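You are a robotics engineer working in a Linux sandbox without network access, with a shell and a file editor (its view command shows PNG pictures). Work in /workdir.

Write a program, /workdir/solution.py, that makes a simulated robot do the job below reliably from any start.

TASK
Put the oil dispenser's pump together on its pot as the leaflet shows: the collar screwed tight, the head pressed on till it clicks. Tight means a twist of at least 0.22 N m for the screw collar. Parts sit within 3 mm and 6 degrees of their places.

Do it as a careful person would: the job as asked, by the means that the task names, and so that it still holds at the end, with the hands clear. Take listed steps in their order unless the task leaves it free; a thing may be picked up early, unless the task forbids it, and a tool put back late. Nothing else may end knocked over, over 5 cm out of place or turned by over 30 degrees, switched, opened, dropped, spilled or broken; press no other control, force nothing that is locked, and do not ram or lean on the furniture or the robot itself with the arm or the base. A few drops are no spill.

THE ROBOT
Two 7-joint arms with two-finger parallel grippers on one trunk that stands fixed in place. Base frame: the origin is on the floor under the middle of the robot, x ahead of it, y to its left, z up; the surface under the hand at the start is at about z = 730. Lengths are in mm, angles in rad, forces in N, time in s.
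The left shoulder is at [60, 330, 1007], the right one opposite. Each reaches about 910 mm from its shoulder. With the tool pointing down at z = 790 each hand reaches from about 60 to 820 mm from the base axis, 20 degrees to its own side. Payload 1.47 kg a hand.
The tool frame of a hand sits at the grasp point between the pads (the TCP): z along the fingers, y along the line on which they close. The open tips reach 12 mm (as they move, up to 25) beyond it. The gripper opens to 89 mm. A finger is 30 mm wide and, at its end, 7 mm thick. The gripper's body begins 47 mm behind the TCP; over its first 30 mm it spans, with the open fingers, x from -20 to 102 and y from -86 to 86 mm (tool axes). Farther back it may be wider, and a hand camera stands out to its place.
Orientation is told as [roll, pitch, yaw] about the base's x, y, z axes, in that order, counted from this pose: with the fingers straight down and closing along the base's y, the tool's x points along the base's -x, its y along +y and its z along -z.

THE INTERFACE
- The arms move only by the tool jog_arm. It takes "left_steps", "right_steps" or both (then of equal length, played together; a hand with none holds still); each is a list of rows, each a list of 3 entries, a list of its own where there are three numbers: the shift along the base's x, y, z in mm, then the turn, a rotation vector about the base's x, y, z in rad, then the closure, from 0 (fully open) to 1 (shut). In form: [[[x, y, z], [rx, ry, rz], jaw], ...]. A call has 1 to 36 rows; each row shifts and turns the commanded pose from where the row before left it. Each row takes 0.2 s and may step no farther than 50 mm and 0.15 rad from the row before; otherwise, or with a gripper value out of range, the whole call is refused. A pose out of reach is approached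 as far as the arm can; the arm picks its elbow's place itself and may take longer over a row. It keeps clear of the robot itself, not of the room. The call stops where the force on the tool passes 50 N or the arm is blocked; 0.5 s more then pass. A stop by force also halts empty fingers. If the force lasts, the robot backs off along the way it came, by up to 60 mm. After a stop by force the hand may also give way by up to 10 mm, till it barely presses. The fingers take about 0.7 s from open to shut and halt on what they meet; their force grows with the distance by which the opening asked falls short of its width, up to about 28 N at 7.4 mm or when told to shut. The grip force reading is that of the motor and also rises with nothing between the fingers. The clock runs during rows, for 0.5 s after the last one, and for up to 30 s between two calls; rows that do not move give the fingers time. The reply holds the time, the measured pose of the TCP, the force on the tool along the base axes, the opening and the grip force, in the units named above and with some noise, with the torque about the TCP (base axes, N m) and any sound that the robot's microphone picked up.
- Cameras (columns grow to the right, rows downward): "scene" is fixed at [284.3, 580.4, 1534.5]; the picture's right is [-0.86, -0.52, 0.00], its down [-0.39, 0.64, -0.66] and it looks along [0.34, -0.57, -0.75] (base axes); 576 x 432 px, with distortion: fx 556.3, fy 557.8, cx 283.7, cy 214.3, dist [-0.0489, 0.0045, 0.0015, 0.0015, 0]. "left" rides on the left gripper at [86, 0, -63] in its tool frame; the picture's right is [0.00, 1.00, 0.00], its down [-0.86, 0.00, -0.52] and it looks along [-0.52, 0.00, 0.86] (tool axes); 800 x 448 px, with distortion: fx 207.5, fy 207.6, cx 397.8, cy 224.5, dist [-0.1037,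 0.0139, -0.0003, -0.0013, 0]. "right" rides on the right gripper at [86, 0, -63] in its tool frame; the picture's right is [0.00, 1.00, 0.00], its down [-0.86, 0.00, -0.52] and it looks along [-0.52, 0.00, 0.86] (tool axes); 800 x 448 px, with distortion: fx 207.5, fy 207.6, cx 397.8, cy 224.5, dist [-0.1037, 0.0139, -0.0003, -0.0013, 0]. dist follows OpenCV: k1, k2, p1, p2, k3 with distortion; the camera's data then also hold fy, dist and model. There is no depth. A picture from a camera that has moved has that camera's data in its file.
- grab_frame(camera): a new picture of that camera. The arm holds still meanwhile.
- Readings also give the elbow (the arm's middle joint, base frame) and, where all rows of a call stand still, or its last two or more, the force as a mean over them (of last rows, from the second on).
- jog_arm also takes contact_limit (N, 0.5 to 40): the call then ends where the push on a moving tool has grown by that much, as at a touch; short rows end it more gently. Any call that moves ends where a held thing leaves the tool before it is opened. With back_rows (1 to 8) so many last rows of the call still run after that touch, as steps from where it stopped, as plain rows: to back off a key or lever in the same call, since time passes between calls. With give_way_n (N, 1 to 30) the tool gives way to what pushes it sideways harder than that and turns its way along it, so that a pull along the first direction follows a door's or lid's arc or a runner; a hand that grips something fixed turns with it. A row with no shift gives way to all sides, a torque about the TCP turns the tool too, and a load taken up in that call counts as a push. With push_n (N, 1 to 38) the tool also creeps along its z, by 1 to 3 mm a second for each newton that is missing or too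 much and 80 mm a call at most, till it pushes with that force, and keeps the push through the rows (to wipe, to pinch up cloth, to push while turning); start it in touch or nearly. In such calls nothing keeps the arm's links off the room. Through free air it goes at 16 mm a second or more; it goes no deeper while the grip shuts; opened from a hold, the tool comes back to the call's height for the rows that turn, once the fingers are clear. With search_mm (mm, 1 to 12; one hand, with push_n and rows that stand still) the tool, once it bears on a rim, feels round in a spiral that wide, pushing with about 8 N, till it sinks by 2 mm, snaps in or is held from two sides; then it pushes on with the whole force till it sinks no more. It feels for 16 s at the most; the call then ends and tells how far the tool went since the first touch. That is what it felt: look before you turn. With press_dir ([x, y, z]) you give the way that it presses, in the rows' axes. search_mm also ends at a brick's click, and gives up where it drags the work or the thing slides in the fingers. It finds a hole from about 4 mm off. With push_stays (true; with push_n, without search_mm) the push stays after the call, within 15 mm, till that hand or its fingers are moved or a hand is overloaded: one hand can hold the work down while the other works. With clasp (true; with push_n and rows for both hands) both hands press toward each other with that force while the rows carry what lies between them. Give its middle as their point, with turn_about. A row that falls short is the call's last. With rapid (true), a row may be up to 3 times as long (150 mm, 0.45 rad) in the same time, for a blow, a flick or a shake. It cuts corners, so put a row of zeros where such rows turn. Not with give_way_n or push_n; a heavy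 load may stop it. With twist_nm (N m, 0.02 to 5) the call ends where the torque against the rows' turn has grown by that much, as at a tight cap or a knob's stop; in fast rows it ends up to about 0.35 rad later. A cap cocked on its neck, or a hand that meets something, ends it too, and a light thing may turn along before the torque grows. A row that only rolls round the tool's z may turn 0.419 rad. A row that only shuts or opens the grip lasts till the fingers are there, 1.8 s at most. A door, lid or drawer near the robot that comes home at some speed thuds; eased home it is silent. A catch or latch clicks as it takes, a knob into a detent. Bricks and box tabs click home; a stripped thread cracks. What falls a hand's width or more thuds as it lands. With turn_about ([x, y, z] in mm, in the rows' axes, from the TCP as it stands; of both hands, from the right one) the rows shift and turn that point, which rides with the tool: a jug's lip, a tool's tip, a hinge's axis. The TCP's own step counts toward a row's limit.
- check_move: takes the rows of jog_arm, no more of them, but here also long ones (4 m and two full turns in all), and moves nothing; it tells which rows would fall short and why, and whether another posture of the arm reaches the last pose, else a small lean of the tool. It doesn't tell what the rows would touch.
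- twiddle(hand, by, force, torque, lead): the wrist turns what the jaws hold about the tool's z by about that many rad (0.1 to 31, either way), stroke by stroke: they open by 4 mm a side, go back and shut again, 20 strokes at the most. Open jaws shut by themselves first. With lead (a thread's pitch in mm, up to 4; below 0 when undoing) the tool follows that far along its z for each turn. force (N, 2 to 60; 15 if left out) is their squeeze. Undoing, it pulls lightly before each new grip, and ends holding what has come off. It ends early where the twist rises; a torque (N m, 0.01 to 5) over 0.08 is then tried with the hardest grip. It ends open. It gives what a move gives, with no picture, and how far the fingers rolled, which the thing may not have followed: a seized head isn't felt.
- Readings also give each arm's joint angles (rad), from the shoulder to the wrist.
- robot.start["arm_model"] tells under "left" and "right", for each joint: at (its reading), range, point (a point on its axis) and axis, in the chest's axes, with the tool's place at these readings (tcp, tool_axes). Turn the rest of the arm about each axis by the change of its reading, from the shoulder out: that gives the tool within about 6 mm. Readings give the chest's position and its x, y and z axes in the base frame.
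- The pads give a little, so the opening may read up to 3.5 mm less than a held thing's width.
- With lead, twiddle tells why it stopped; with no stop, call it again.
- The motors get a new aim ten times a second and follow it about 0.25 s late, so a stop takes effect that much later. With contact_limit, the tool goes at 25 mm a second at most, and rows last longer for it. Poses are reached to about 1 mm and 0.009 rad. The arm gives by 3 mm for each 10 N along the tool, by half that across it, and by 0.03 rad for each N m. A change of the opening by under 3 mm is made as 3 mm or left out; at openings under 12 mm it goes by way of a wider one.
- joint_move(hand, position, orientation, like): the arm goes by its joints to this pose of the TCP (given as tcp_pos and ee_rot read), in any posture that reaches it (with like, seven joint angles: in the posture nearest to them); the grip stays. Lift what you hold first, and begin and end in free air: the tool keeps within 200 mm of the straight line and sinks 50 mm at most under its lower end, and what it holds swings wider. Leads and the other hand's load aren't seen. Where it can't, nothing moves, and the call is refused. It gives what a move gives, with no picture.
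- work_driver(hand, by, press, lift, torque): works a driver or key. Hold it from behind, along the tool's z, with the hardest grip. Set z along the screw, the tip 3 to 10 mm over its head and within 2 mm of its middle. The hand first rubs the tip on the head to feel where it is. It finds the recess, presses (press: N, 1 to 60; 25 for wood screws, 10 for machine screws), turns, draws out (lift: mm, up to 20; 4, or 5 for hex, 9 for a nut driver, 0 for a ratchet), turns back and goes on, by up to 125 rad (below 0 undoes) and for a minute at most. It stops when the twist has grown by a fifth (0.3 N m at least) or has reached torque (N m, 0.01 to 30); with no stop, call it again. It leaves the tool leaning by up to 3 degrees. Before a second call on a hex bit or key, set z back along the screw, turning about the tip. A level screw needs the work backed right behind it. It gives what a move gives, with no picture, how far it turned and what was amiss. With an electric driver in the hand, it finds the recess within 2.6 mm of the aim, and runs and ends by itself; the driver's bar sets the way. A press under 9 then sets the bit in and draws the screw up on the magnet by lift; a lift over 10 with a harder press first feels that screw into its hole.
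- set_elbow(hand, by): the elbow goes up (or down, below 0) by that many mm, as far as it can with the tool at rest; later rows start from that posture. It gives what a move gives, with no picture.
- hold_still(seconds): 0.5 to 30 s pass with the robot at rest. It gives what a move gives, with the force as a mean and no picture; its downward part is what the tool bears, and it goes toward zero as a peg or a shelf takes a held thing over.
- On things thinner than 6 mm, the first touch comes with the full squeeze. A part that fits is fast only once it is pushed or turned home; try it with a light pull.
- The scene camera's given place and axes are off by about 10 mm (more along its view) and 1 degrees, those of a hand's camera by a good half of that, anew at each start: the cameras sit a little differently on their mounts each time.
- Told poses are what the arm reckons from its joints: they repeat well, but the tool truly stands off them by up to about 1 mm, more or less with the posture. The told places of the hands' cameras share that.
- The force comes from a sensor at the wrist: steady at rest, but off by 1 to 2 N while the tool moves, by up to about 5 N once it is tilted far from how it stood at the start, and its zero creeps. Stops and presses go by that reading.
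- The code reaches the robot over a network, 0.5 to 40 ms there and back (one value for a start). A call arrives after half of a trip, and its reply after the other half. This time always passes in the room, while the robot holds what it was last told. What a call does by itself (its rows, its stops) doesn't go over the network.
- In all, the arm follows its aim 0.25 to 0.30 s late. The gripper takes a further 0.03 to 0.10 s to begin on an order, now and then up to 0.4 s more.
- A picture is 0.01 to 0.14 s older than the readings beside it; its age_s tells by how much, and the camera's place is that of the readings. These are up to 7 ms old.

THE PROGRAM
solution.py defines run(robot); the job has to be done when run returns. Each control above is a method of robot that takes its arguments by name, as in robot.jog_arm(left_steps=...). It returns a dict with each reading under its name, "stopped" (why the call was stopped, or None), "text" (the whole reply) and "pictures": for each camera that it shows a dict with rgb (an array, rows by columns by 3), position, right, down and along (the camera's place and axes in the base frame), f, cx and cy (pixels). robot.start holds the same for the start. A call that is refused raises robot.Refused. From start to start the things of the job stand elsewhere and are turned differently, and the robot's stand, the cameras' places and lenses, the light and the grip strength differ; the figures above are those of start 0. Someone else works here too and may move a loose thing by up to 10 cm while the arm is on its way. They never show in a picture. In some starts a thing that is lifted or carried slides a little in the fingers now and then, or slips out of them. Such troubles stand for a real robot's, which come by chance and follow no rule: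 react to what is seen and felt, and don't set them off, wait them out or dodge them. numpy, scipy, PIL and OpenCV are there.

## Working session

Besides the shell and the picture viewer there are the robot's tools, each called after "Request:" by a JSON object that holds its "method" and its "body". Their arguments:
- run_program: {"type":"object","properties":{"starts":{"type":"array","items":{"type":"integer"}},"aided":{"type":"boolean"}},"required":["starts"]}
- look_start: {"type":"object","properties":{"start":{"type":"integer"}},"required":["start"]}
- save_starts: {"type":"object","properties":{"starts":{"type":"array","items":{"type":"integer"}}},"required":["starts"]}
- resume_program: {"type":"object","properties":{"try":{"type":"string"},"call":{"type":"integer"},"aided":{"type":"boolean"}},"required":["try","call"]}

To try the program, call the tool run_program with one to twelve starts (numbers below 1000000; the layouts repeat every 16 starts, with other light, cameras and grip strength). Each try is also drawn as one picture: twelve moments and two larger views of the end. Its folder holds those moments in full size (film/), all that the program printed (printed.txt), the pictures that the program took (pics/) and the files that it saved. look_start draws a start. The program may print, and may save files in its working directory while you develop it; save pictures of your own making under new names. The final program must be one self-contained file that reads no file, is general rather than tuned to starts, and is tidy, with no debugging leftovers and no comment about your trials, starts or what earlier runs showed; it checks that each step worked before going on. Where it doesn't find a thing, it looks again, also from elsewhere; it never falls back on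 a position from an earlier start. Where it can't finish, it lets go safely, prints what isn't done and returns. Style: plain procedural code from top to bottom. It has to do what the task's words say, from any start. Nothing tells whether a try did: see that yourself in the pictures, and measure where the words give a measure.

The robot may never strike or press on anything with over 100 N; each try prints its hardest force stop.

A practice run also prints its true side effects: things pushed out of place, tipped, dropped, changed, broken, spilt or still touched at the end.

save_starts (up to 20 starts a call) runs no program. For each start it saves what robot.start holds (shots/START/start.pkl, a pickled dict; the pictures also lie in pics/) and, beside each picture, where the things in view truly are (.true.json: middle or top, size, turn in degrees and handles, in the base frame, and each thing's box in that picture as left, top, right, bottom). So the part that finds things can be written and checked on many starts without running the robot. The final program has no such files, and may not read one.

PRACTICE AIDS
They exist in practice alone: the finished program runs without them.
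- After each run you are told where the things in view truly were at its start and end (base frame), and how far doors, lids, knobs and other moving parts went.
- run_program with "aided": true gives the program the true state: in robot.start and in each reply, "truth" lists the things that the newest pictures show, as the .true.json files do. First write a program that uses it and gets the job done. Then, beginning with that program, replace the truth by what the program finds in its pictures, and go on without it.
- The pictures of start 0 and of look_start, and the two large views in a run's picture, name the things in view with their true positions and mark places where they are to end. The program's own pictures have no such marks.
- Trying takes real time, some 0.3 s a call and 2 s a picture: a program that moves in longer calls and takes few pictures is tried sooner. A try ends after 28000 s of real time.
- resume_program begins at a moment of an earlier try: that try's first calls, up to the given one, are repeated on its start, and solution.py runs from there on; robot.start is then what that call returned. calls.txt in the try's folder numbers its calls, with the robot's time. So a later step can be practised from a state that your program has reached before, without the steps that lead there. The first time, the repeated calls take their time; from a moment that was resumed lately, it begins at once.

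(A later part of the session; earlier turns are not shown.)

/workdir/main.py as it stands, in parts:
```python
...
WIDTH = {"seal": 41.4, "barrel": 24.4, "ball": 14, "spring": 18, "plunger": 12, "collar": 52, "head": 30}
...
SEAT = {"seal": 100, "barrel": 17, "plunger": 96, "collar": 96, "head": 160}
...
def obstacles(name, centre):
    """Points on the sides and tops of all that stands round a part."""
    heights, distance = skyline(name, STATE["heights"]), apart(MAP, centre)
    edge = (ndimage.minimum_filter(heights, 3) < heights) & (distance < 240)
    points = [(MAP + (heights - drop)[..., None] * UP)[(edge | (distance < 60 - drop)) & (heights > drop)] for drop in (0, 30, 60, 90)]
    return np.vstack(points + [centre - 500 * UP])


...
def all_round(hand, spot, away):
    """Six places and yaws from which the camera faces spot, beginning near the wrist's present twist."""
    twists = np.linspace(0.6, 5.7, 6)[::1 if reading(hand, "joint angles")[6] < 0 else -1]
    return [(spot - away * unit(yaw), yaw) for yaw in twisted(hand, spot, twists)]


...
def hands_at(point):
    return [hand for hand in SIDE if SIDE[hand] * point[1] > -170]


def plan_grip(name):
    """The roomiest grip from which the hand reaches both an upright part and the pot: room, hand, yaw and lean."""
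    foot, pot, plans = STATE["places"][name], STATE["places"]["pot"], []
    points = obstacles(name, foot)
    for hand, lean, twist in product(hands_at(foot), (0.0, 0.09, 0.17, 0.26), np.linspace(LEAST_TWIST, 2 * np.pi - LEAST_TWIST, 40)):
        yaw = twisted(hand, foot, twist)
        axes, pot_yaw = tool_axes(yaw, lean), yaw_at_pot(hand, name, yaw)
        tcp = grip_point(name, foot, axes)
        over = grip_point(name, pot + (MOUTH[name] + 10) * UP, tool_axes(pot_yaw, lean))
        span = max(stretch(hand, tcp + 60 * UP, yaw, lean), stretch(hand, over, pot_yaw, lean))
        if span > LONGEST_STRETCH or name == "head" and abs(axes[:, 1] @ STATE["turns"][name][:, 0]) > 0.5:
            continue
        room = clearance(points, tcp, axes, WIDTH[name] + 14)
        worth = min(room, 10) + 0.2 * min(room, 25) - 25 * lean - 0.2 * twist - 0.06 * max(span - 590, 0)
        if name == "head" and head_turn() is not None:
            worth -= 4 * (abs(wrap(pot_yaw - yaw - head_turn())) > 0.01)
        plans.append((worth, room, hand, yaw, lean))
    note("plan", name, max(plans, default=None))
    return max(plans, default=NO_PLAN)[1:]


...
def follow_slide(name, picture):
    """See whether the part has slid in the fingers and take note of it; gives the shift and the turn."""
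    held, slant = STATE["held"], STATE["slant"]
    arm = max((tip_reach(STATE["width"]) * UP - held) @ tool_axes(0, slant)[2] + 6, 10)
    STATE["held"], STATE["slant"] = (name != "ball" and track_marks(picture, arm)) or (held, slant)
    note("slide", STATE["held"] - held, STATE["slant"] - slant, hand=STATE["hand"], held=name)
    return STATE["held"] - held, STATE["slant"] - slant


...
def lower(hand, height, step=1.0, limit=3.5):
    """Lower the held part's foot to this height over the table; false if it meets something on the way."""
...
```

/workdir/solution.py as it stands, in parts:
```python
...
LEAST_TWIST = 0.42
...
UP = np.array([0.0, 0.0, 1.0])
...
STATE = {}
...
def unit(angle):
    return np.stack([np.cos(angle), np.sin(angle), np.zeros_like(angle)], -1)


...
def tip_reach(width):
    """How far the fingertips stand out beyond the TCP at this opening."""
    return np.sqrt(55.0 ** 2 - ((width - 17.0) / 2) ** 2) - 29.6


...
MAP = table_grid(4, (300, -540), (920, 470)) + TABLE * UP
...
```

```bash
cd /workdir && cat shapes.py
```

```text
from vision import *

# ---------------------------------------------------------------- finding things

NEUTRAL = (0.17, -0.05)
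MAP = table_grid(4, (300, -540), (920, 470)) + TABLE * UP
RADIUS = {"pot": 68, "seal": 21, "barrel": 20, "ball": 7, "spring": 9, "plunger": 9.5, "collar": 26, "head": 15}
HEIGHT = {"pot": 108, "seal": 12, "barrel": 111, "ball": 14, "spring": 50, "plunger": 75, "collar": 36, "head": 26}
SOLIDS = {"seal": [(20.8, 8, 12), (15, 0, 8)], "barrel": [(20, 96, 99), (12.2, 0, 111)], "ball": [(6, 3, 13)],
          "spring": [(9, 0, 50)], "plunger": [(9.5, 0, 14), (6, 14, 63), (4, 63, 75)],
          "collar": [(26, 0, 20), (24.5, 20, 32), (16, 32, 36)], "head": [(15, 0, 26)]}
RINGS = {"seal": [(12.7, 0), (12.7, 12)], "barrel": [(9.9, 111)], "collar": [(22, 0), (6.5, 36)], "head": [(4, 0)]}
GREY = ("barrel", "ball", "spring", "collar")
SPOUT = np.array([(x, 0, 19) for x in range(14, 66, 2)] + [(66, 0, z) for z in (17, 15, 13)], float)


def silhouette(solids, layer):
    edges = [("side", radius, (low + 1, high - 1), layer) for radius, low, high in solids if high - low > 3]
    return edges + [("rim", radius, z, layer) for radius, *ends in solids for z in set(ends)]


def turned(solids, layer, *more):
    return {"solids": solids, "edges": silhouette(solids, layer) + list(more)}


SHAPES = {
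    "pot": {"solids": [(20, 90, 108)], "edges": [("ring", 66.1, 86.3, "grey"), ("ring", 15.2, 108, "dark")]},
    "lid": {"solids": [(28, 90, 190)], "edges": [("ring", 66.1, 86.3, "grey")]},
    "nib": {"solids": [(3.7, 63, 74.5), (5.9, 0, 63)],
            "edges": [("side", 5.9, (42, 62), "grey"), ("side", 3.7, (66, 73), "grey"), ("rim", 3.7, 74.5, "grey")]},
    "seal": turned([(20.7, 8.2, 11.7)], "red"),
    "barrel": turned([(20, 99, 99), (12.2, 99, 110.6)], "grey", ("ring", 9.7, 110.6, "dark")),
    "ball": {"solids": [], "edges": [("ball", 4.9, 7.9, "grey")]},
    "spring": turned([(8.8, 3, 50.5)], "grey"),
    "plunger": {"solids": [(3.7, 63, 74.5), (5.9, 0, 63)],
                "edges": [("side", 5.9, (22, 62), "grey"), ("side", 3.7, (66, 73), "grey"), ("rim", 3.7, 74.5, "grey")]},
    "collar": turned([(25.9, 0.7, 20), (24.5, 20, 32), (16, 32, 36)], "dark", ("ring", 6.35, 36, "dark")),
    "head": turned([(14.4, 4, 24.7)], "green"),
}
HUE, SPOT, SEEN = 0, 1, 2
LOOKS = {
    "pot": (NEUTRAL, [(55, 90, 90, HUE, 1), (82, 86, 86, HUE, -1)]),
    "seal": ((-0.27, 0.33), [(17, 12, 12, HUE, 1), (27, 10, 10, HUE, -1), (2, 6, 6, HUE, -0.7)]),
    "barrel": (NEUTRAL, [(16, 99, 99, HUE, 0.5), (5, 111, 111, SPOT, 0.6), (16, 99, 99, SPOT, -0.6), (27, 99, 105, HUE, -0.3)]),
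    "ball": (NEUTRAL, [(1.5, 8, 8, HUE, 1), (12, 7, 7, HUE, -1.7)]),
    "spring": ((0.14, -0.04), [(5, 8, 46, HUE, 1.2), (16, 2, 50, HUE, -1.7)]),
    "plunger": ((0.42, -0.17), [(2, 32, 72, HUE, 1), (14, 36, 76, HUE, -1)]),
    "collar": (NEUTRAL, [(20, 8, 32, HUE, 1), (34, 2, 32, HUE, -1)]),
    "head": ((0.25, -0.35), [(10, 14, 25, HUE, 1), (22, 4, 25, HUE, -1)]),
}


def hues(picture):
    red, green, blue = cv2.GaussianBlur(tones(picture), (0, 0), 0.8).transpose(2, 0, 1) + 0.04
    return (blue - red) / (blue + red), (red - green) / (red + green), green


def layered(picture, *layers):
    """An 8-bit image of these layers, blank on the gripper, with a last layer that tells where the room is seen."""
    return (255 * np.clip(np.dstack(layers + (picture["free"],)), 0, 1) * picture["free"][..., None]).astype(np.uint8)


def likeness(picture, hue):
    """Per pixel: how near it is to this hue, how dark beside its neighbours, and whether the room is seen."""
    cool, warm, light = hues(picture)
    match = 1.25 - 1.4 * np.hypot(cool - hue[0], warm - hue[1]) / np.hypot(*hue)
    spot = 2.5 * (1 - light / cv2.GaussianBlur(light, (0, 0), 9))
    return layered(picture, match, spot)


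def probe_scores(pictures, maps, spots, probes):
    """For each spot, the weighted likeness at rings of probes round it, averaged over the views."""
    angle = np.linspace(0, 2 * np.pi, 10, endpoint=False)
    score = np.zeros(len(spots))
    for radius, low, high, layer, share in probes:
        total, count = np.zeros(len(spots)), np.full(len(spots), 0.3)
        for picture, image in zip(pictures, maps):
            eye = viewpoint(picture)[0]
            toward = eye - spots - high * UP
            distance = np.linalg.norm(toward, axis=1)
            near = np.flatnonzero((distance < 480) & (toward[:, 2] > 0.42 * distance))
            facing = np.arctan2(toward[near, 1], toward[near, 0])[:, None] + angle
            rise = np.broadcast_to(low + (high - low) * (1 - np.cos(angle)) / 2, facing.shape)
            points = spots[near, None] + np.stack([radius * np.cos(facing), radius * np.sin(facing), rise], -1)
            values = sample(image, project(picture, points)).mean(1) / 255
            weight = (250 / distance[near]) ** 2
            if "pot" in STATE["places"]:
                foot = STATE["places"]["pot"]
                weight *= ~blocked([(68, 0, 88)], eye - foot, spots[near] + 0.5 * (low + high) * UP - foot, 1)
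            total[near] += weight * values[:, layer]
            count[near] += weight * values[:, SEEN]
        score += share * total / count
    return score


def candidates(name, pictures, spots, most=4):
    hue, probes = LOOKS[name]
    maps = [likeness(picture, hue) for picture in pictures]
    spots = spots[probe_scores(pictures, maps, spots, probes[:1]) > 0.3 * probes[0][4]]
    score = probe_scores(pictures, maps, spots, probes)
    found = []
    while len(found) < most and len(spots):
        best = np.argmax(score)
        found.append((spots[best], score[best]))
        far = np.linalg.norm(spots - spots[best], axis=1) > 25
        spots, score = spots[far], score[far]
    return found


def mean_over_views(pictures, images, points, weights=None):
    """Mean of the images at the points over the views that see them, and how much was seen."""
    total, count = 0.0, 0.0
    for number, (picture, image) in enumerate(zip(pictures, images)):
        pixels = project(picture, points)
        weight = sample(picture["free"], pixels) * (1.0 if weights is None else weights[number])
        total, count = total + weight * sample(image.astype(np.float32), pixels), count + weight
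    return total / (count + 1e-6), count


def spout_angle(pictures, foot):
    angle = np.radians(np.arange(360))
    points = foot + 20 * UP + np.arange(24, 56, 4)[:, None, None] * unit(angle)
    images = [likeness(picture, LOOKS["head"][0])[..., HUE] for picture in pictures]
    weights = [np.linalg.norm(viewpoint(picture)[0] - foot) ** -3 * 1e7 for picture in pictures]
    green = mean_over_views(pictures, images, points, weights)[0].mean(0)
    best = np.argmax(ndimage.gaussian_filter1d(green, 3, mode="wrap"))
    near = np.arange(-9, 10)
    share = np.maximum(green[(best + near) % 360] - 0.3 * green[best], 0) + 1e-6
    return np.radians(best + near @ share / share.sum())


def label_angle(pictures):
    """Where the middle of the label's green band is on the pot's wall; None if it isn't seen."""
    degrees = np.arange(360)
    outward = unit(np.radians(degrees))
    points = STATE["places"]["pot"] + 67 * outward + np.array([52, 56, 60])[:, None, None] * UP
    toward = [viewpoint(picture)[0] - points for picture in pictures]
    weights = [np.maximum(200 * (way * outward).sum(2) / (way * way).sum(2) - 0.06, 0) ** 2 for way in toward]
    green, seen = mean_over_views(pictures, [-hues(picture)[1] for picture in pictures], points, weights)
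    green, seen = green.mean(0), np.minimum(seen.min(0), 0.02)
    band = np.interp(np.abs((degrees + 180) % 360 - 180), [26, 30, 36.5, 39.5], [0.08, 0.16, 0.16, 0.0])
    gain = [(seen * (green ** 2 - (green - np.roll(band, turn)) ** 2)).sum() for turn in degrees]
    return np.radians(np.argmax(gain)) if max(gain) > 0.001 else None


def skin(name):
    """Points just under a part's surface and points just outside it, in its own axes."""
    points = np.random.default_rng(0).uniform((-32, -32, -6), (76, 32, HEIGHT[name] + 6), (60000, 3))
    radial, height = np.hypot(points[:, 0], points[:, 1]), points[:, 2]
    gap = np.min([np.max([radial - radius, low - height, height - high], 0) for radius, low, high in SOLIDS[name]], 0)
    if name == "seal":
        gap = np.maximum(gap, 12.5 - radial)
    if name == "head":
        gap = np.minimum(gap, cKDTree(SPOUT).query(points)[0] - 4)
    return points[(gap > -3) & (gap < -0.5)][:400], points[(gap > 1.5) & (gap < 5)][:500]


def body(name):
    return STATE["places"][name] + skin(name)[0] @ STATE["turns"][name].T


def footprint(name, margin):
    if name == "pot":
        return apart(MAP, STATE["places"]["pot"]) < RADIUS["pot"] + margin
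    return ndimage.binary_fill_holes(cKDTree(body(name)[:, :2]).query(MAP[..., :2], distance_upper_bound=99)[0] < margin + 1)


def height_map(pictures):
    """Top of all that is neither bare table nor a known part, carved out of the views."""
    maps = []
    for picture in pictures:
        cool, warm, light = hues(picture)
        bare = cv2.erode(np.clip((0.085 - np.hypot(cool, 1.5 * warm)) / 0.03, 0, 1), np.ones((3, 3)))
        white = (np.hypot(cool - NEUTRAL[0], warm - NEUTRAL[1]) < 0.07) & (light > 0.7)
        brown = (cool < -0.04) & (warm > 0.04) & (warm < 0.2)
        maps.append(layered(picture, bare, white, brown))

    def shares(points):
        total, pot = np.zeros((len(points), 4)), STATE["places"]["pot"]
        for picture, image in zip(pictures, maps):
            eye = viewpoint(picture)[0]
            seen = (np.linalg.norm(points - eye, axis=1) < 480) & ~blocked([(70, 0, 88)], eye - pot, points - pot, 1)
            total += sample(image, project(picture, points)) * seen[:, None] / 255
        return np.vstack([total[:, :3].T / (total[:, 3] + 0.01), total[:, 3] > 0.5])

    bare, white, brown, seen = shares(MAP.reshape(-1, 3) + 4 * UP).reshape((4,) + MAP.shape[:2])
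    taken = (bare < 0.25) & (seen > 0)
    cells = ndimage.binary_dilation(taken, iterations=2)
    height = 10.0 * taken
    for level in np.arange(12, 130, 8):
        above = shares(MAP[cells] + level * UP)
        filled = above[0] + above[1] * (white[cells] < 0.4) < 0.25
        height[cells] = np.where(filled & (above[3] > 0), level + 6, height[cells])
    for name in STATE["places"]:
        height[footprint(name, 8 + 0.15 * HEIGHT[name])] = 0
    block = np.zeros_like(taken)
    block[taken] = shares(MAP[taken] + 25 * UP)[2] > 0.5
    block = ndimage.binary_fill_holes(ndimage.binary_closing(block & (brown > 0.4), np.ones((3, 3))))
    block = ndimage.binary_opening(block, np.ones((4, 4)))
    if "plunger" in STATE["places"] and STATE["places"]["plunger"][2] > TABLE + 3:
        block &= apart(MAP, STATE["places"]["plunger"]) < 115
    height[ndimage.binary_dilation(block, iterations=7)] = 0
    height[ndimage.binary_dilation(block)] = 27
    board = ndimage.binary_opening(ndimage.binary_fill_holes(taken & (brown < 0.4)), np.ones((9, 25)))
    slope = 8.4 * ndimage.distance_transform_edt(board) + 8
    return np.where(ndimage.binary_dilation(board, iterations=4), slope * ndimage.binary_dilation(board), height)


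# ---------------------------------------------------------------- parts that have moved, fallen or slid

def carve(name, pictures, points):
    """How well all views agree that each point has the part's hue. The pot's lid shares the hue of grey parts."""
    images = [likeness(picture, LOOKS[name][0]) for picture in pictures]
    images = [cv2.GaussianBlur(image, (0, 0), 1.5) if name == "spring" else image for image in images]
    pot, agreement = STATE["places"]["pot"], []
    for piece in np.array_split(points.reshape(-1, 3), 12):
        total, count = 0.3 * np.log(0.1), 0.3
        for picture, image in zip(pictures, images):
            eye, values = viewpoint(picture)[0], sample(image, project(picture, piece)) / 255
            hidden = blocked([(69, 0, 89)], eye - pot, piece - pot, np.inf if name in GREY else 1)
            distance = np.linalg.norm(piece - eye, axis=1)
            weight = values[:, SEEN] * (distance < 450) * ~hidden * 200 / distance
            total, count = total + weight * np.log(values[:, HUE] / (values[:, SEEN] + 1e-3) + 0.1), count + weight
        agreement.append(np.exp(total / count))
    return np.concatenate(agreement).reshape(points.shape[:-1])


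def blobs(name, pictures, before):
    """Spots that have a part's hue in these pictures but not in those from before, the likeliest first."""
    points = MAP[:, :, None] + np.array([7, 14, 22, 34, 50, 98])[:, None] * UP
    now, then = [carve(name, views, points) for views in (pictures, before)]
    volume, spots = ndimage.gaussian_filter(now - ndimage.maximum_filter(then, (3, 3, 1)), (0.8, 0.8, 0)), []
    for other in STATE["places"]:
        if other != "pot":
            volume[footprint(other, 6)] = 0
    while len(spots) < 3 and volume.max() > 0.08:
        spots.append(points.reshape(-1, 3)[np.argmax(volume)])
        note("blob", name, spots[-1], volume.max())
        volume[apart(MAP, spots[-1]) < 25 + HEIGHT[name] / 2] = 0
    return spots


def fill_volume(name, pictures, spot, known, ground):
    """Resting poses (score, foot, axes) that fill what the views carve out round spot; twelve of them stand on end."""
    reach = int(HEIGHT[name] / 2) + 60
    low = np.array([spot[0] - reach, spot[1] - reach, TABLE + 1])
    grid = low + 2.0 * np.indices((reach, reach, int(spot[2] - TABLE + reach) // 2), np.float32).transpose(1, 2, 3, 0)
    volume = carve(name, pictures, grid) * np.where(grid[..., 2] < TABLE + under(known, grid[:, :, :1]), 0.3, 1)
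    inside, outside = skin(name)
    middle = inside.mean(0) * UP
    points = np.vstack([inside, outside]) - middle
    weights = np.r_[np.full(len(inside), 1 / len(inside)), np.full(len(outside), -1 / len(outside))]
    turns = Rotation.concatenate([Rotation.create_group("D6"), Rotation.create_group("I")])
    random, centres = np.random.default_rng(0), np.tile(spot, (72, 1))
    parents, fresh = np.arange(72).repeat(12), (np.arange(864) % 12 > 0)[:, None]
    freedom, spinning = fresh * np.where(parents[:, None] < 12, UP, 1), (np.arange(864) % 12 > 8)[:, None] * UP
    for spread in np.geomspace(1, 0.04, 40):
        centres = centres[parents] + fresh * random.normal(0, (4 + HEIGHT[name] / 10) * spread, (864, 3))
        turns = Rotation.from_rotvec(freedom * random.normal(0, 0.4 * spread, (864, 3))) * turns[parents]
        turns = turns * Rotation.from_rotvec(spinning * random.uniform(-np.pi, np.pi, (864, 1)))
        placed = centres[:, None] + points @ turns.as_matrix().transpose(0, 2, 1)
        scores = ndimage.map_coordinates(volume, ((placed - low) / 2).transpose(2, 0, 1), order=1, cval=0.1) @ weights
        rise = placed[:, :len(inside), 2] - TABLE - 0.8
        hover = (rise - under(ground, placed[:, :len(inside)])).min(1)
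        scores -= 0.03 * np.maximum(-rise.min(1), 0) + 0.015 * np.clip(hover, 0, 20)
        fittest = 12 * np.arange(72) + scores.reshape(72, 12).argmax(1)
        centres, turns, scores = centres[fittest], turns[fittest], scores[fittest]
    return list(zip(scores, centres - turns.apply(middle), turns.as_matrix()))


def find_pose(name, pictures, spot, known, ground):
    """Of the poses that fill the volume, the one whose edges are seen best: (score, foot, axes)."""
    fields, poses = [edge_field(picture) for picture in pictures], []
    for filled, foot, turn in fill_volume(name, pictures, spot, known, ground):
        edges = [edge_matches(name, *view, foot, turn)[2].max(1) for view in zip(pictures, fields)]
        sharp = np.concatenate(edges).mean() + 0.05 * (abs(turn[2, 2]) > 0.9999)
        poses.append((filled + 0.5 * sharp * (name != "ball"), foot, turn))
    return max(poses, key=lambda pose: pose[0])


def under(heights, points):
    return ndimage.map_coordinates(heights, np.moveaxis(points - MAP[0, 0], -1, 0)[:2] / 4, order=0)


def edge_matches(name, picture, field, foot, turn):
    """Points a little to either side of a part's visible edges, the edges' ways, and how well the picture agrees."""
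    circles = [(radius, z) for radius, *ends in SOLIDS[name] for z in ends] + RINGS.get(name, [])
    shape = {"solids": SOLIDS[name], "edges": [edge for edge in silhouette(SOLIDS[name], "grey") if edge[0] == "side"]}
    if name == "spring":
        shape, circles = {"solids": [], "edges": []}, [(8.5, z) for z in np.linspace(0.5, 49.5, 9)]
    shape["edges"] += [("ring", radius, z, "grey") for radius, z in circles]
    points, normal, _ = outline(shape, (viewpoint(picture)[0] - foot) @ turn)
    tries = points[:, None] + np.linspace(-1.5, 1.5, 13)[:, None] * normal[:, None]
    pixels = project(picture, foot + tries @ turn.T)
    across, down = (pixels[:, -1] - pixels[:, 0]).T
    ways = unit(2 * np.arctan2(down, across))[:, :2]
    return tries, ways, (sample(field, pixels) * ways[:, None]).sum(2)


def edge_field(picture):
    """Per pixel the doubled direction of its edge, scaled so that all clear edges count alike."""
    light = np.log(cv2.GaussianBlur(tones(picture), (0, 0), 0.9) + 0.15) @ [[0.33, 1.5, -1], [0.33, -1.5, 0], [0.33, 0, 1]]
    down, across = np.gradient(light, axis=(0, 1))
    power = cv2.dilate((across ** 2 + down ** 2).sum(2), np.ones((5, 5))) + 0.001
    field = np.dstack([(across ** 2 - down ** 2).sum(2), 2 * (across * down).sum(2)])
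    return (field * (room_mask(picture, 1) / power)[..., None]).astype(np.float32)


def from_tool(picture):
    return dict(picture, tcp=np.zeros(3), axes=np.eye(3))


def learn_marks(name, picture):
    """Points on the held part where this picture shows edges, and the edges' directions."""
    axes = tool_axes(0, STATE["slant"])
    tries, ways, match = edge_matches(name, from_tool(picture), edge_field(picture), STATE["held"], axes.T)
    clear = match.max(1) > 0.4
    weights = np.where(clear, 1, 0.3)
    return tries[np.arange(len(tries)), np.where(clear, match.argmax(1), 6)], ways * weights[:, None] / weights.sum()


def track_marks(picture, arm):
    """The held part's foot and slant, turned about a point arm up its axis; None if it sits as it did."""
    (points, ways), field, view = STATE["marks"], edge_field(picture), from_tool(picture)
    slides = np.stack(np.meshgrid(np.arange(-8.0, 9), 0, np.arange(-10.0, 17)), -1).reshape(-1, 3)
    pivot, fits = STATE["held"] + arm * tool_axes(0, STATE["slant"])[2], []
    for turn in np.arange(-int(0.45 * arm), int(0.45 * arm) + 1) / arm:
        axes = tool_axes(0, STATE["slant"] + turn)
        feet = pivot + slides - arm * axes[2]
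        scores = (sample(field, project(view, feet[:, None] + points @ axes)) * ways).sum((1, 2))
        scores -= np.abs(slides) @ (0.004, 0, 0.001) + 0.08 * abs(turn)
        fits.append((scores.max(), STATE["slant"] + turn, feet[np.argmax(scores)]))
    score, slant, foot = max(fits, key=lambda fit: fit[0])
    before = (sample(field, project(view, STATE["held"] + points @ tool_axes(0, STATE["slant"]))) * ways).sum()
    note("track", foot - STATE["held"], np.degrees(slant - STATE["slant"]), score, before)
    return (foot, slant) if score > before + 0.09 else None
```

```bash
cd /workdir && for n in 843 985 1352 1380; do sed -n ${n}p solution.py; done; sed -n 1,14p solution.py
```

```text
    points = [(MAP + (heights - drop)[..., None] * UP)[(edge | (distance < 60 - drop)) & (heights > drop)] for drop in (0, 30, 60, 90)]
    for hand, lean, twist in product(hands_at(foot), (0.0, 0.09, 0.17, 0.26), np.linspace(LEAST_TWIST, 2 * np.pi - LEAST_TWIST, 40)):
        lower(hand, mouth + 3 - STATE["held"][2] + tip_reach(WIDTH[name]) if name == "spring" else SEAT[name] + 9, step=2, limit=6)
        for point, yaw in all_round(hand, pot, 80) if fully else [(pot + aside * unit(yaw + np.pi / 2), yaw) for aside in (50, -50)]:
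"""Put the oil dispenser's pump together on its pot.

Both hand cameras survey the table and are calibrated on the pot and on their own fingers. Then seal, barrel,
ball, spring, plunger, collar and head are each measured, picked up, lowered into place by touch and checked.
Lengths are in mm, angles in rad; a part's foot is the middle of its lower end.
"""
from itertools import product

import cv2
import numpy as np
from scipy import ndimage
from scipy.spatial import cKDTree
from scipy.spatial.transform import Rotation
```

```bash
cd /workdir && python - <<'E'
s=open('main.py').read()
def rep(a,b):
    global s
    assert s.count(a)==1,a
    s=s.replace(a,b)
rep('''    points = [(MAP + (heights - drop)[..., None] * UP)[(edge | (distance < 60 - drop)) & (heights > drop)] for drop in (0, 30, 60, 90)]
''','''    points = [(MAP + (heights - drop)[..., None] * UP)[(edge | (distance < 60 - drop)) & (heights > drop)]
              for drop in (0, 30, 60, 90)]
''')
rep('''    points = obstacles(name, foot)
    for hand, lean, twist in product(hands_at(foot), (0.0, 0.09, 0.17, 0.26), np.linspace(LEAST_TWIST, 2 * np.pi - LEAST_TWIST, 40)):
''','''    points, twists = obstacles(name, foot), np.linspace(LEAST_TWIST, 2 * np.pi - LEAST_TWIST, 40)
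    for hand, lean, twist in product(hands_at(foot), (0.0, 0.09, 0.17, 0.26), twists):
''')
rep('''        lower(hand, mouth + 3 - STATE["held"][2] + tip_reach(WIDTH[name]) if name == "spring" else SEAT[name] + 9, step=2, limit=6)
''','''        deepest = mouth + 3 - STATE["held"][2] + tip_reach(WIDTH[name])
        lower(hand, deepest if name == "spring" else SEAT[name] + 9, step=2, limit=6)
''')
rep('''        for point, yaw in all_round(hand, pot, 80) if fully else [(pot + aside * unit(yaw + np.pi / 2), yaw) for aside in (50, -50)]:
''','''        both_sides = [(pot + aside * unit(yaw + np.pi / 2), yaw) for aside in (50, -50)]
        for point, yaw in all_round(hand, pot, 80) if fully else both_sides:
''')
rep('''    """See whether the part has slid in the fingers and take note of it; gives the shift and the turn."""''','''    """See whether the part has slid in the fingers and keep its new seat; gives the shift and the turn."""''')
open('main.py','w').write(s)
E
python build.py && python -c "import solution" && cp solution.py old/solution_v2.py && md5sum solution.py
```

```text
1551 lines; longest 128 0 over 130
0366f0e6af0bafe68f747eac8fa91f7b  solution.py
```

Request:
{"method": "run_program", "body": {"starts": [117,118,119,120,121,122], "aided": false}}

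```text
start 117: the program ran to its end; ended at 1602 s after 1005 calls; force stops 0; side effects: cs coconut0 tipped; cs coconut0 on the floor; cs coconut0 was pushed out of place; picture: runs/032_start117/film.png
truly, at the start (base frame, mm): dispenser pot middle [641.0, -18.0, 784.0], turned -85.0 degrees; neck seal middle [525.0, 10.0, 736.0], turned -164.0 degrees; pump barrel middle [707.0, 228.0, 785.0], turned -156.0 degrees; valve ball middle [635.0, 206.0, 737.0], turned 149.0 degrees; pump spring middle [609.0, -129.0, 755.0], turned 12.0 degrees; pump plunger middle [613.0, 116.0, 773.0], turned -91.0 degrees; screw collar middle [410.0, -222.0, 748.0], turned -166.0 degrees; pump head middle [523.0, -247.0, 743.0], turned 16.0 degrees; ball rest middle [546.0, -130.0, 734.0], turned 90.0 degrees; strainer cover middle [656.0, -380.0, 777.0], turned 90.0 degrees; new mesh middle [586.0, -430.0, 761.0], turned 90.0 degrees; drying block middle [613.0, 116.0, 743.0], turned -91.0 degrees
truly, at the end (base frame, mm): dispenser pot middle [641.0, -18.0, 784.0], turned -85.0 degrees; neck seal middle [642.0, -18.0, 836.0], turned 170.0 degrees; pump barrel middle [641.0, -18.0, 802.0], turned -174.0 degrees; pump plunger middle [641.0, -18.0, 863.0], turned -64.0 degrees; screw collar middle [641.0, -18.0, 844.0], turned -170.0 degrees; pump head middle [614.0, -21.0, 903.0], turned -84.0 degrees; thumb nut middle [536.0, -490.0, 738.0], turned 90.0 degrees; new mesh middle [586.0, -430.0, 761.0], turned 90.0 degrees; small coconut oil bottle middle [536.0, 587.0, 788.0], turned -90.0 degrees; strainer cover middle [656.0, -380.0, 777.0], turned 90.0 degrees; small coconut oil bottle middle [616.0, 587.0, 788.0], turned -70.0 degrees
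Looking again: the right arm was stopped (stopped in row 3 (right hand): the held thing left the tool; the commanded pose is now the measured one).
Looking again: the left arm was stopped (stopped in row 8 (left hand): the held thing left the tool; the commanded pose is now the measured one).
Looking again: the seal has slid in the fingers.
Looking again: the left arm was stopped (stopped in row 10 (left hand): the held thing left the tool; the commanded pose is now the measured one).
Looking again: the left arm was stopped (stopped in row 6 (left hand): the held thing left the tool; the commanded pose is now the measured one).
The pump is together.

start 118: the program ran to its end; ended at 1002 s after 649 calls; force stops 0; side effects: none; picture: runs/032_start118/film.png
truly, at the start (base frame, mm): dispenser pot middle [523.0, 41.0, 784.0], turned -81.0 degrees; neck seal middle [399.0, -35.0, 736.0], turned -99.0 degrees; pump barrel middle [734.0, 170.0, 785.0], turned 136.0 degrees; valve ball middle [621.0, -234.0, 737.0], turned -128.0 degrees; pump spring middle [656.0, 82.0, 755.0], turned 24.0 degrees; pump plunger middle [565.0, 227.0, 773.0], turned -116.0 degrees; screw collar middle [639.0, -128.0, 748.0], turned -90.0 degrees; pump head middle [702.0, -131.0, 743.0], turned -8.0 degrees; ball rest middle [546.0, -80.0, 734.0], turned 90.0 degrees; drying block middle [565.0, 227.0, 743.0], turned -116.0 degrees; strainer cover middle [656.0, -330.0, 777.0], turned 90.0 degrees; new mesh middle [586.0, -380.0, 761.0], turned 90.0 degrees
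truly, at the end (base frame, mm): dispenser pot middle [523.0, 42.0, 784.0], turned -80.0 degrees; pump plunger middle [522.0, 42.0, 863.0], turned 132.0 degrees; screw collar middle [523.0, 42.0, 844.0], turned 111.0 degrees; pump head middle [496.0, 37.0, 903.0], turned -81.0 degrees; thumb nut middle [536.0, -440.0, 738.0], turned 90.0 degrees; new mesh middle [586.0, -380.0, 761.0], turned 90.0 degrees; small coconut oil bottle middle [456.0, 637.0, 788.0], turned -110.0 degrees; drying block middle [565.0, 227.0, 743.0], turned -116.0 degrees; strainer cover middle [656.0, -330.0, 777.0], turned 90.0 degrees; small coconut oil bottle middle [536.0, 637.0, 788.0], turned -90.0 degrees
Looking again: the collar is not where it was.
The pump is together.

start 119: the program ran to its end; ended at 1031 s after 706 calls; force stops 0; side effects: none; picture: runs/032_start119/film.png
truly, at the start (base frame, mm): dispenser pot middle [554.0, -95.0, 784.0], turned -100.0 degrees; neck seal middle [483.0, -369.0, 736.0], turned 172.0 degrees; pump barrel middle [445.0, 22.0, 785.0], turned -174.0 degrees; valve ball middle [444.0, -74.0, 737.0], turned -67.0 degrees; pump spring middle [662.0, -75.0, 755.0], turned 69.0 degrees; pump plunger middle [613.0, 50.0, 773.0], turned -94.0 degrees; screw collar middle [682.0, -137.0, 748.0], turned -21.0 degrees; pump head middle [356.0, -268.0, 743.0], turned -21.0 degrees; drying block middle [613.0, 50.0, 743.0], turned -94.0 degrees; ball rest middle [496.0, -230.0, 734.0], turned 90.0 degrees; small coconut oil bottle middle [406.0, 487.0, 788.0], turned -110.0 degrees; small coconut oil bottle middle [486.0, 487.0, 788.0], turned -90.0 degrees; small coconut oil bottle middle [566.0, 487.0, 788.0], turned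 -70.0 degrees
truly, at the end (base frame, mm): dispenser pot middle [554.0, -95.0, 784.0], turned -100.0 degrees; neck seal middle [555.0, -95.0, 836.0], turned -174.0 degrees; pump barrel middle [554.0, -95.0, 802.0], turned 109.0 degrees; pump plunger middle [554.0, -95.0, 863.0], turned 152.0 degrees; screw collar middle [554.0, -95.0, 844.0], turned -140.0 degrees; pump head middle [527.0, -91.0, 902.0], turned -100.0 degrees; small coconut oil bottle middle [406.0, 487.0, 788.0], turned -110.0 degrees; small coconut oil bottle middle [486.0, 487.0, 788.0], turned -90.0 degrees; small coconut oil bottle middle [566.0, 487.0, 788.0], turned -70.0 degrees; new mesh middle [536.0, -530.0, 761.0], turned 90.0 degrees; green price rail middle [506.0, 558.0, 756.0], turned 0.0 degrees; ball rest middle [496.0, -230.0, 734.0], turned 90.0 degrees; strainer cover middle [606.0, -480.0, 777.0], turned 90.0 degrees; sign board middle [506.0, 600.0, 769.0], turned 0.0 degrees; thumb nut middle [486.0, -590.0, 738.0], turned 90.0 degrees; board holder middle [506.0, 600.0, 742.0], turned -90.0 degrees
Looking again: the seal is not where it was.
Looking again: the barrel has slid in the fingers.
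The pump is together.

start 120: the program ran to its end; ended at 984 s after 644 calls; force stops 0; side effects: none; picture: runs/032_start120/film.png
truly, at the start (base frame, mm): dispenser pot middle [520.0, 60.0, 784.0], turned 7.0 degrees; neck seal middle [744.0, -24.0, 736.0], turned 153.0 degrees; pump barrel middle [463.0, 201.0, 785.0], turned 85.0 degrees; valve ball middle [677.0, -82.0, 737.0], turned 74.0 degrees; pump spring middle [688.0, 25.0, 755.0], turned -60.0 degrees; pump plunger middle [655.0, 208.0, 773.0], turned -93.0 degrees; screw collar middle [565.0, -182.0, 748.0], turned 128.0 degrees; pump head middle [678.0, -199.0, 743.0], turned -54.0 degrees; ball rest middle [546.0, -80.0, 734.0], turned 90.0 degrees; strainer cover middle [656.0, -330.0, 777.0], turned 90.0 degrees; new mesh middle [586.0, -380.0, 761.0], turned 90.0 degrees; drying block middle [655.0, 208.0, 743.0], turned -93.0 degrees; thumb nut middle [536.0, -440.0, 738.0], turned 90.0 degrees
truly, at the end (base frame, mm): dispenser pot middle [521.0, 60.0, 784.0], turned 6.0 degrees; pump plunger middle [520.0, 60.0, 863.0], turned 148.0 degrees; screw collar middle [521.0, 60.0, 844.0], turned 138.0 degrees; pump head middle [523.0, 33.0, 903.0], turned 6.0 degrees; thumb nut middle [536.0, -440.0, 738.0], turned 90.0 degrees; new mesh middle [586.0, -380.0, 761.0], turned 90.0 degrees; small coconut oil bottle middle [456.0, 637.0, 788.0], turned -110.0 degrees; strainer cover middle [656.0, -330.0, 777.0], turned 90.0 degrees; small coconut oil bottle middle [536.0, 637.0, 788.0], turned -90.0 degrees
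Looking again: the head is not where it was.
The pump is together.

start 121: the program ran to its end; ended at 1922 s after 1369 calls; force stops 0; side effects: none; picture: runs/032_start121/film.png
truly, at the start (base frame, mm): dispenser pot middle [636.0, -83.0, 784.0], turned -93.0 degrees; neck seal middle [459.0, -134.0, 736.0], turned 154.0 degrees; pump barrel middle [577.0, 118.0, 785.0], turned -118.0 degrees; valve ball middle [735.0, -137.0, 737.0], turned 16.0 degrees; pump spring middle [639.0, -222.0, 755.0], turned 166.0 degrees; pump plunger middle [633.0, 33.0, 773.0], turned -90.0 degrees; screw collar middle [460.0, 31.0, 748.0], turned 93.0 degrees; pump head middle [787.0, -358.0, 743.0], turned 109.0 degrees; ball rest middle [546.0, -230.0, 734.0], turned 90.0 degrees; drying block middle [633.0, 33.0, 743.0], turned -90.0 degrees; small coconut oil bottle middle [456.0, 487.0, 788.0], turned -110.0 degrees; small coconut oil bottle middle [536.0, 487.0, 788.0], turned -90.0 degrees
truly, at the end (base frame, mm): dispenser pot middle [636.0, -83.0, 784.0], turned -93.0 degrees; pump plunger middle [637.0, -83.0, 863.0], turned -26.0 degrees; screw collar middle [636.0, -83.0, 844.0], turned 59.0 degrees; pump head middle [854.0, -329.0, 743.0], turned 111.0 degrees; small coconut oil bottle middle [456.0, 487.0, 788.0], turned -110.0 degrees; small coconut oil bottle middle [536.0, 487.0, 788.0], turned -90.0 degrees; small coconut oil bottle middle [616.0, 487.0, 788.0], turned -70.0 degrees; green price rail middle [556.0, 558.0, 756.0], turned 0.0 degrees; ball rest middle [546.0, -230.0, 734.0], turned 90.0 degrees; new mesh middle [586.0, -530.0, 761.0], turned 90.0 degrees; sign board middle [556.0, 600.0, 769.0], turned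 0.0 degrees; thumb nut middle [536.0, -590.0, 738.0], turned 90.0 degrees; strainer cover middle [656.0, -480.0, 777.0], turned 90.0 degrees; board holder middle [556.0, 600.0, 742.0], turned -90.0 degrees
Looking again: the fingers missed the head.
Looking again: the head is not in its place.
Looking again: the head is not in its place.
Looking again: the head is not in its place.
Looking again: the head is not in its place.
Looking again: the head is not in its place.
Looking again: the head is not in its place.
Looking again: the head is not in its place.
Looking again: the head is not in its place.
Looking again: the head is not in its place.
Looking again: the head is not in its place.
Looking again: the head is not in its place.
Looking again: the head is not in its place.
Looking again: the head is not in its place.
Looking again: the head is not in its place.
Looking again: the head is not in its place.
Not done: the head could not be put in. Still to be put in: head.

start 122: the program ran to its end; ended at 1255 s after 813 calls; force stops 0; side effects: none; picture: runs/032_start122/film.png
truly, at the start (base frame, mm): dispenser pot middle [623.0, -53.0, 784.0], turned -81.0 degrees; neck seal middle [479.0, -18.0, 736.0], turned 0.0 degrees; pump barrel middle [622.0, -181.0, 785.0], turned 51.0 degrees; valve ball middle [463.0, -314.0, 737.0], turned -143.0 degrees; pump spring middle [734.0, -10.0, 755.0], turned 136.0 degrees; pump plunger middle [618.0, 137.0, 773.0], turned -78.0 degrees; screw collar middle [578.0, -261.0, 748.0], turned 22.0 degrees; pump head middle [732.0, -254.0, 743.0], turned -78.0 degrees; strainer cover middle [656.0, -430.0, 777.0], turned 90.0 degrees; new mesh middle [586.0, -480.0, 761.0], turned 90.0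 degrees; ball rest middle [546.0, -180.0, 734.0], turned 90.0 degrees; clogged mesh middle [736.0, -430.0, 761.0], turned 90.0 degrees; drying block middle [618.0, 137.0, 743.0], turned -78.0 degrees; thumb nut middle [536.0, -540.0, 738.0], turned 90.0 degrees; mesh retainer middle [706.0, -520.0, 737.0], turned 90.0 degrees; leaflet middle [904.0, -106.0, 863.0], turned -88.0 degrees
truly, at the end (base frame, mm): dispenser pot middle [625.0, -52.0, 784.0], turned -81.0 degrees; neck seal middle [625.0, -52.0, 836.0], turned -68.0 degrees; pump barrel middle [625.0, -52.0, 802.0], turned 54.0 degrees; pump plunger middle [625.0, -53.0, 863.0], turned 173.0 degrees; screw collar middle [625.0, -52.0, 844.0], turned 25.0 degrees; pump head middle [598.0, -57.0, 903.0], turned -82.0 degrees; small coconut oil bottle middle [536.0, 537.0, 788.0], turned -90.0 degrees; new mesh middle [586.0, -480.0, 761.0], turned 90.0 degrees; thumb nut middle [536.0, -540.0, 738.0], turned 90.0 degrees; strainer cover middle [656.0, -430.0, 777.0], turned 90.0 degrees; small coconut oil bottle middle [616.0, 537.0, 788.0], turned -70.0 degrees; ball rest middle [546.0, -180.0, 734.0], turned 90.0 degrees; green price rail middle [556.0, 608.0, 756.0], turned 0.0 degrees
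Looking again: the seal does not go on.
The pump is together.
```

View /workdir/runs/032_start117/film.png

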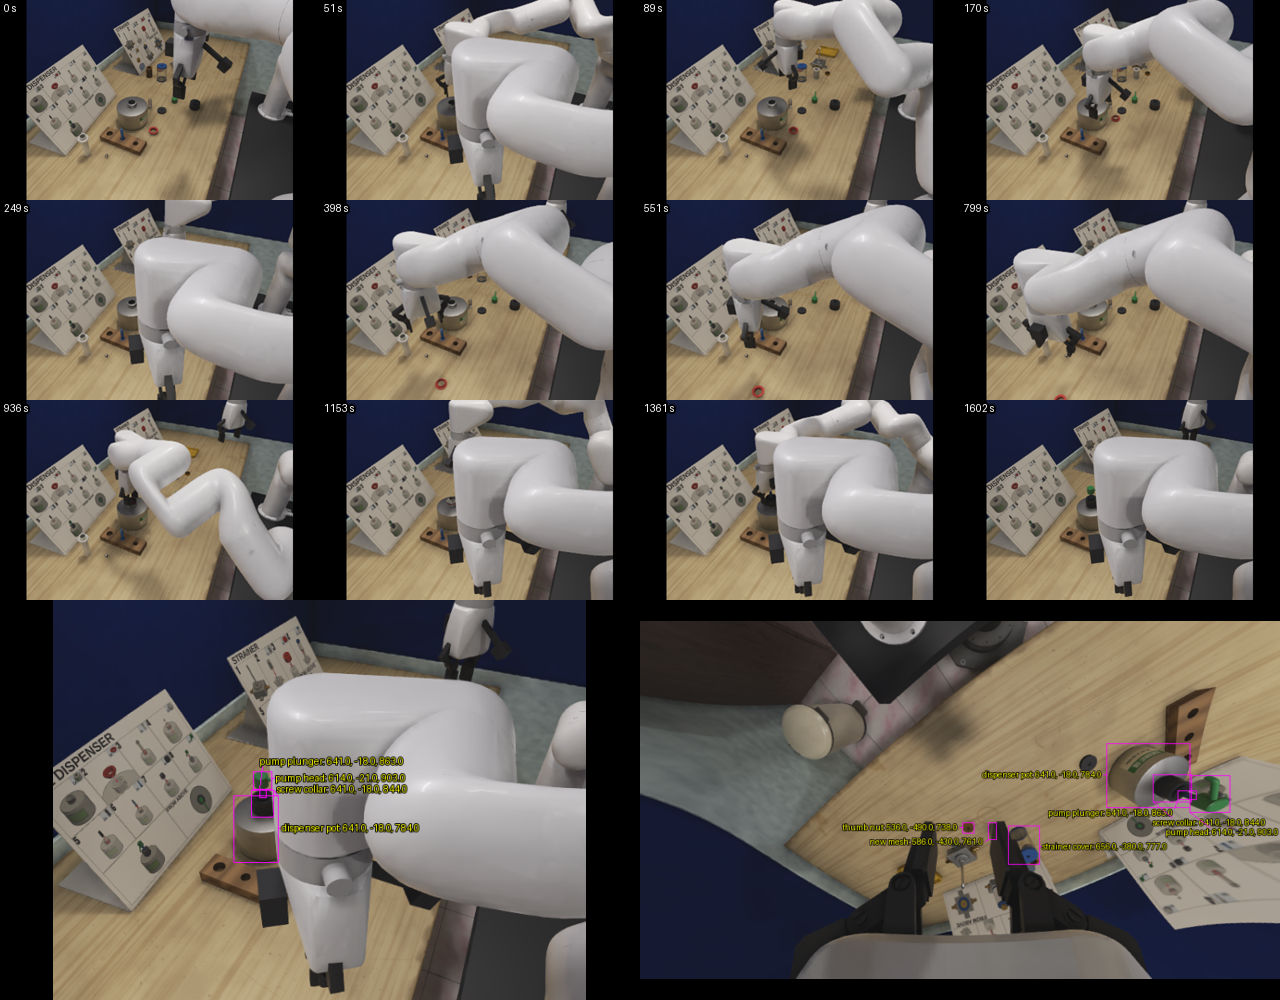

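```bash
cd /workdir; ls runs/032_start117 runs/032_start117/film; ls runs/032_start117/pics | wc -l; head -5 runs/032_start117/calls.txt; cat /tmp/mont.py; cat runs/032_start117/pics/001_left.json | head -c 1200
```

```text
runs/032_start117:
calls.txt
film
film.png
pics
printed.txt
solution.py

runs/032_start117/film:
00_0s.png
01_51s.png
02_89s.png
03_170s.png
04_249s.png
05_398s.png
06_551s.png
07_799s.png
08_936s.png
09_1153s.png
10_1361s.png
11_1602s.png
478
1 2.2 s jog_arm
2 3.6 s set_elbow
3 6.0 s jog_arm
4 7.3 s set_elbow
5 7.3 s grab_frame
import sys,glob,os,numpy as np,cv2
from PIL import Image
d=sys.argv[1]; a,b=int(sys.argv[2]),int(sys.argv[3])
fs=sorted((f for f in glob.glob(d+'/pics/*.png')),key=lambda f:int(os.path.basename(f).split('_')[0]))
ims=[]
for f in fs[a:b]:
    im=np.array(Image.open(f))[::-1,::-1,:3][:,150:650].copy(); im=cv2.resize(im,(400,358)); cv2.putText(im,os.path.basename(f)[:-4],(5,18),0,.6,(255,255,0),1); ims.append(im)
while len(ims)%4: ims.append(ims[0]*0)
Image.fromarray(np.vstack([np.hstack(ims[i:i+4]) for i in range(0,len(ims),4)])).save('/tmp/a.png')cat: runs/032_start117/pics/001_left.json: No such file or directory
```

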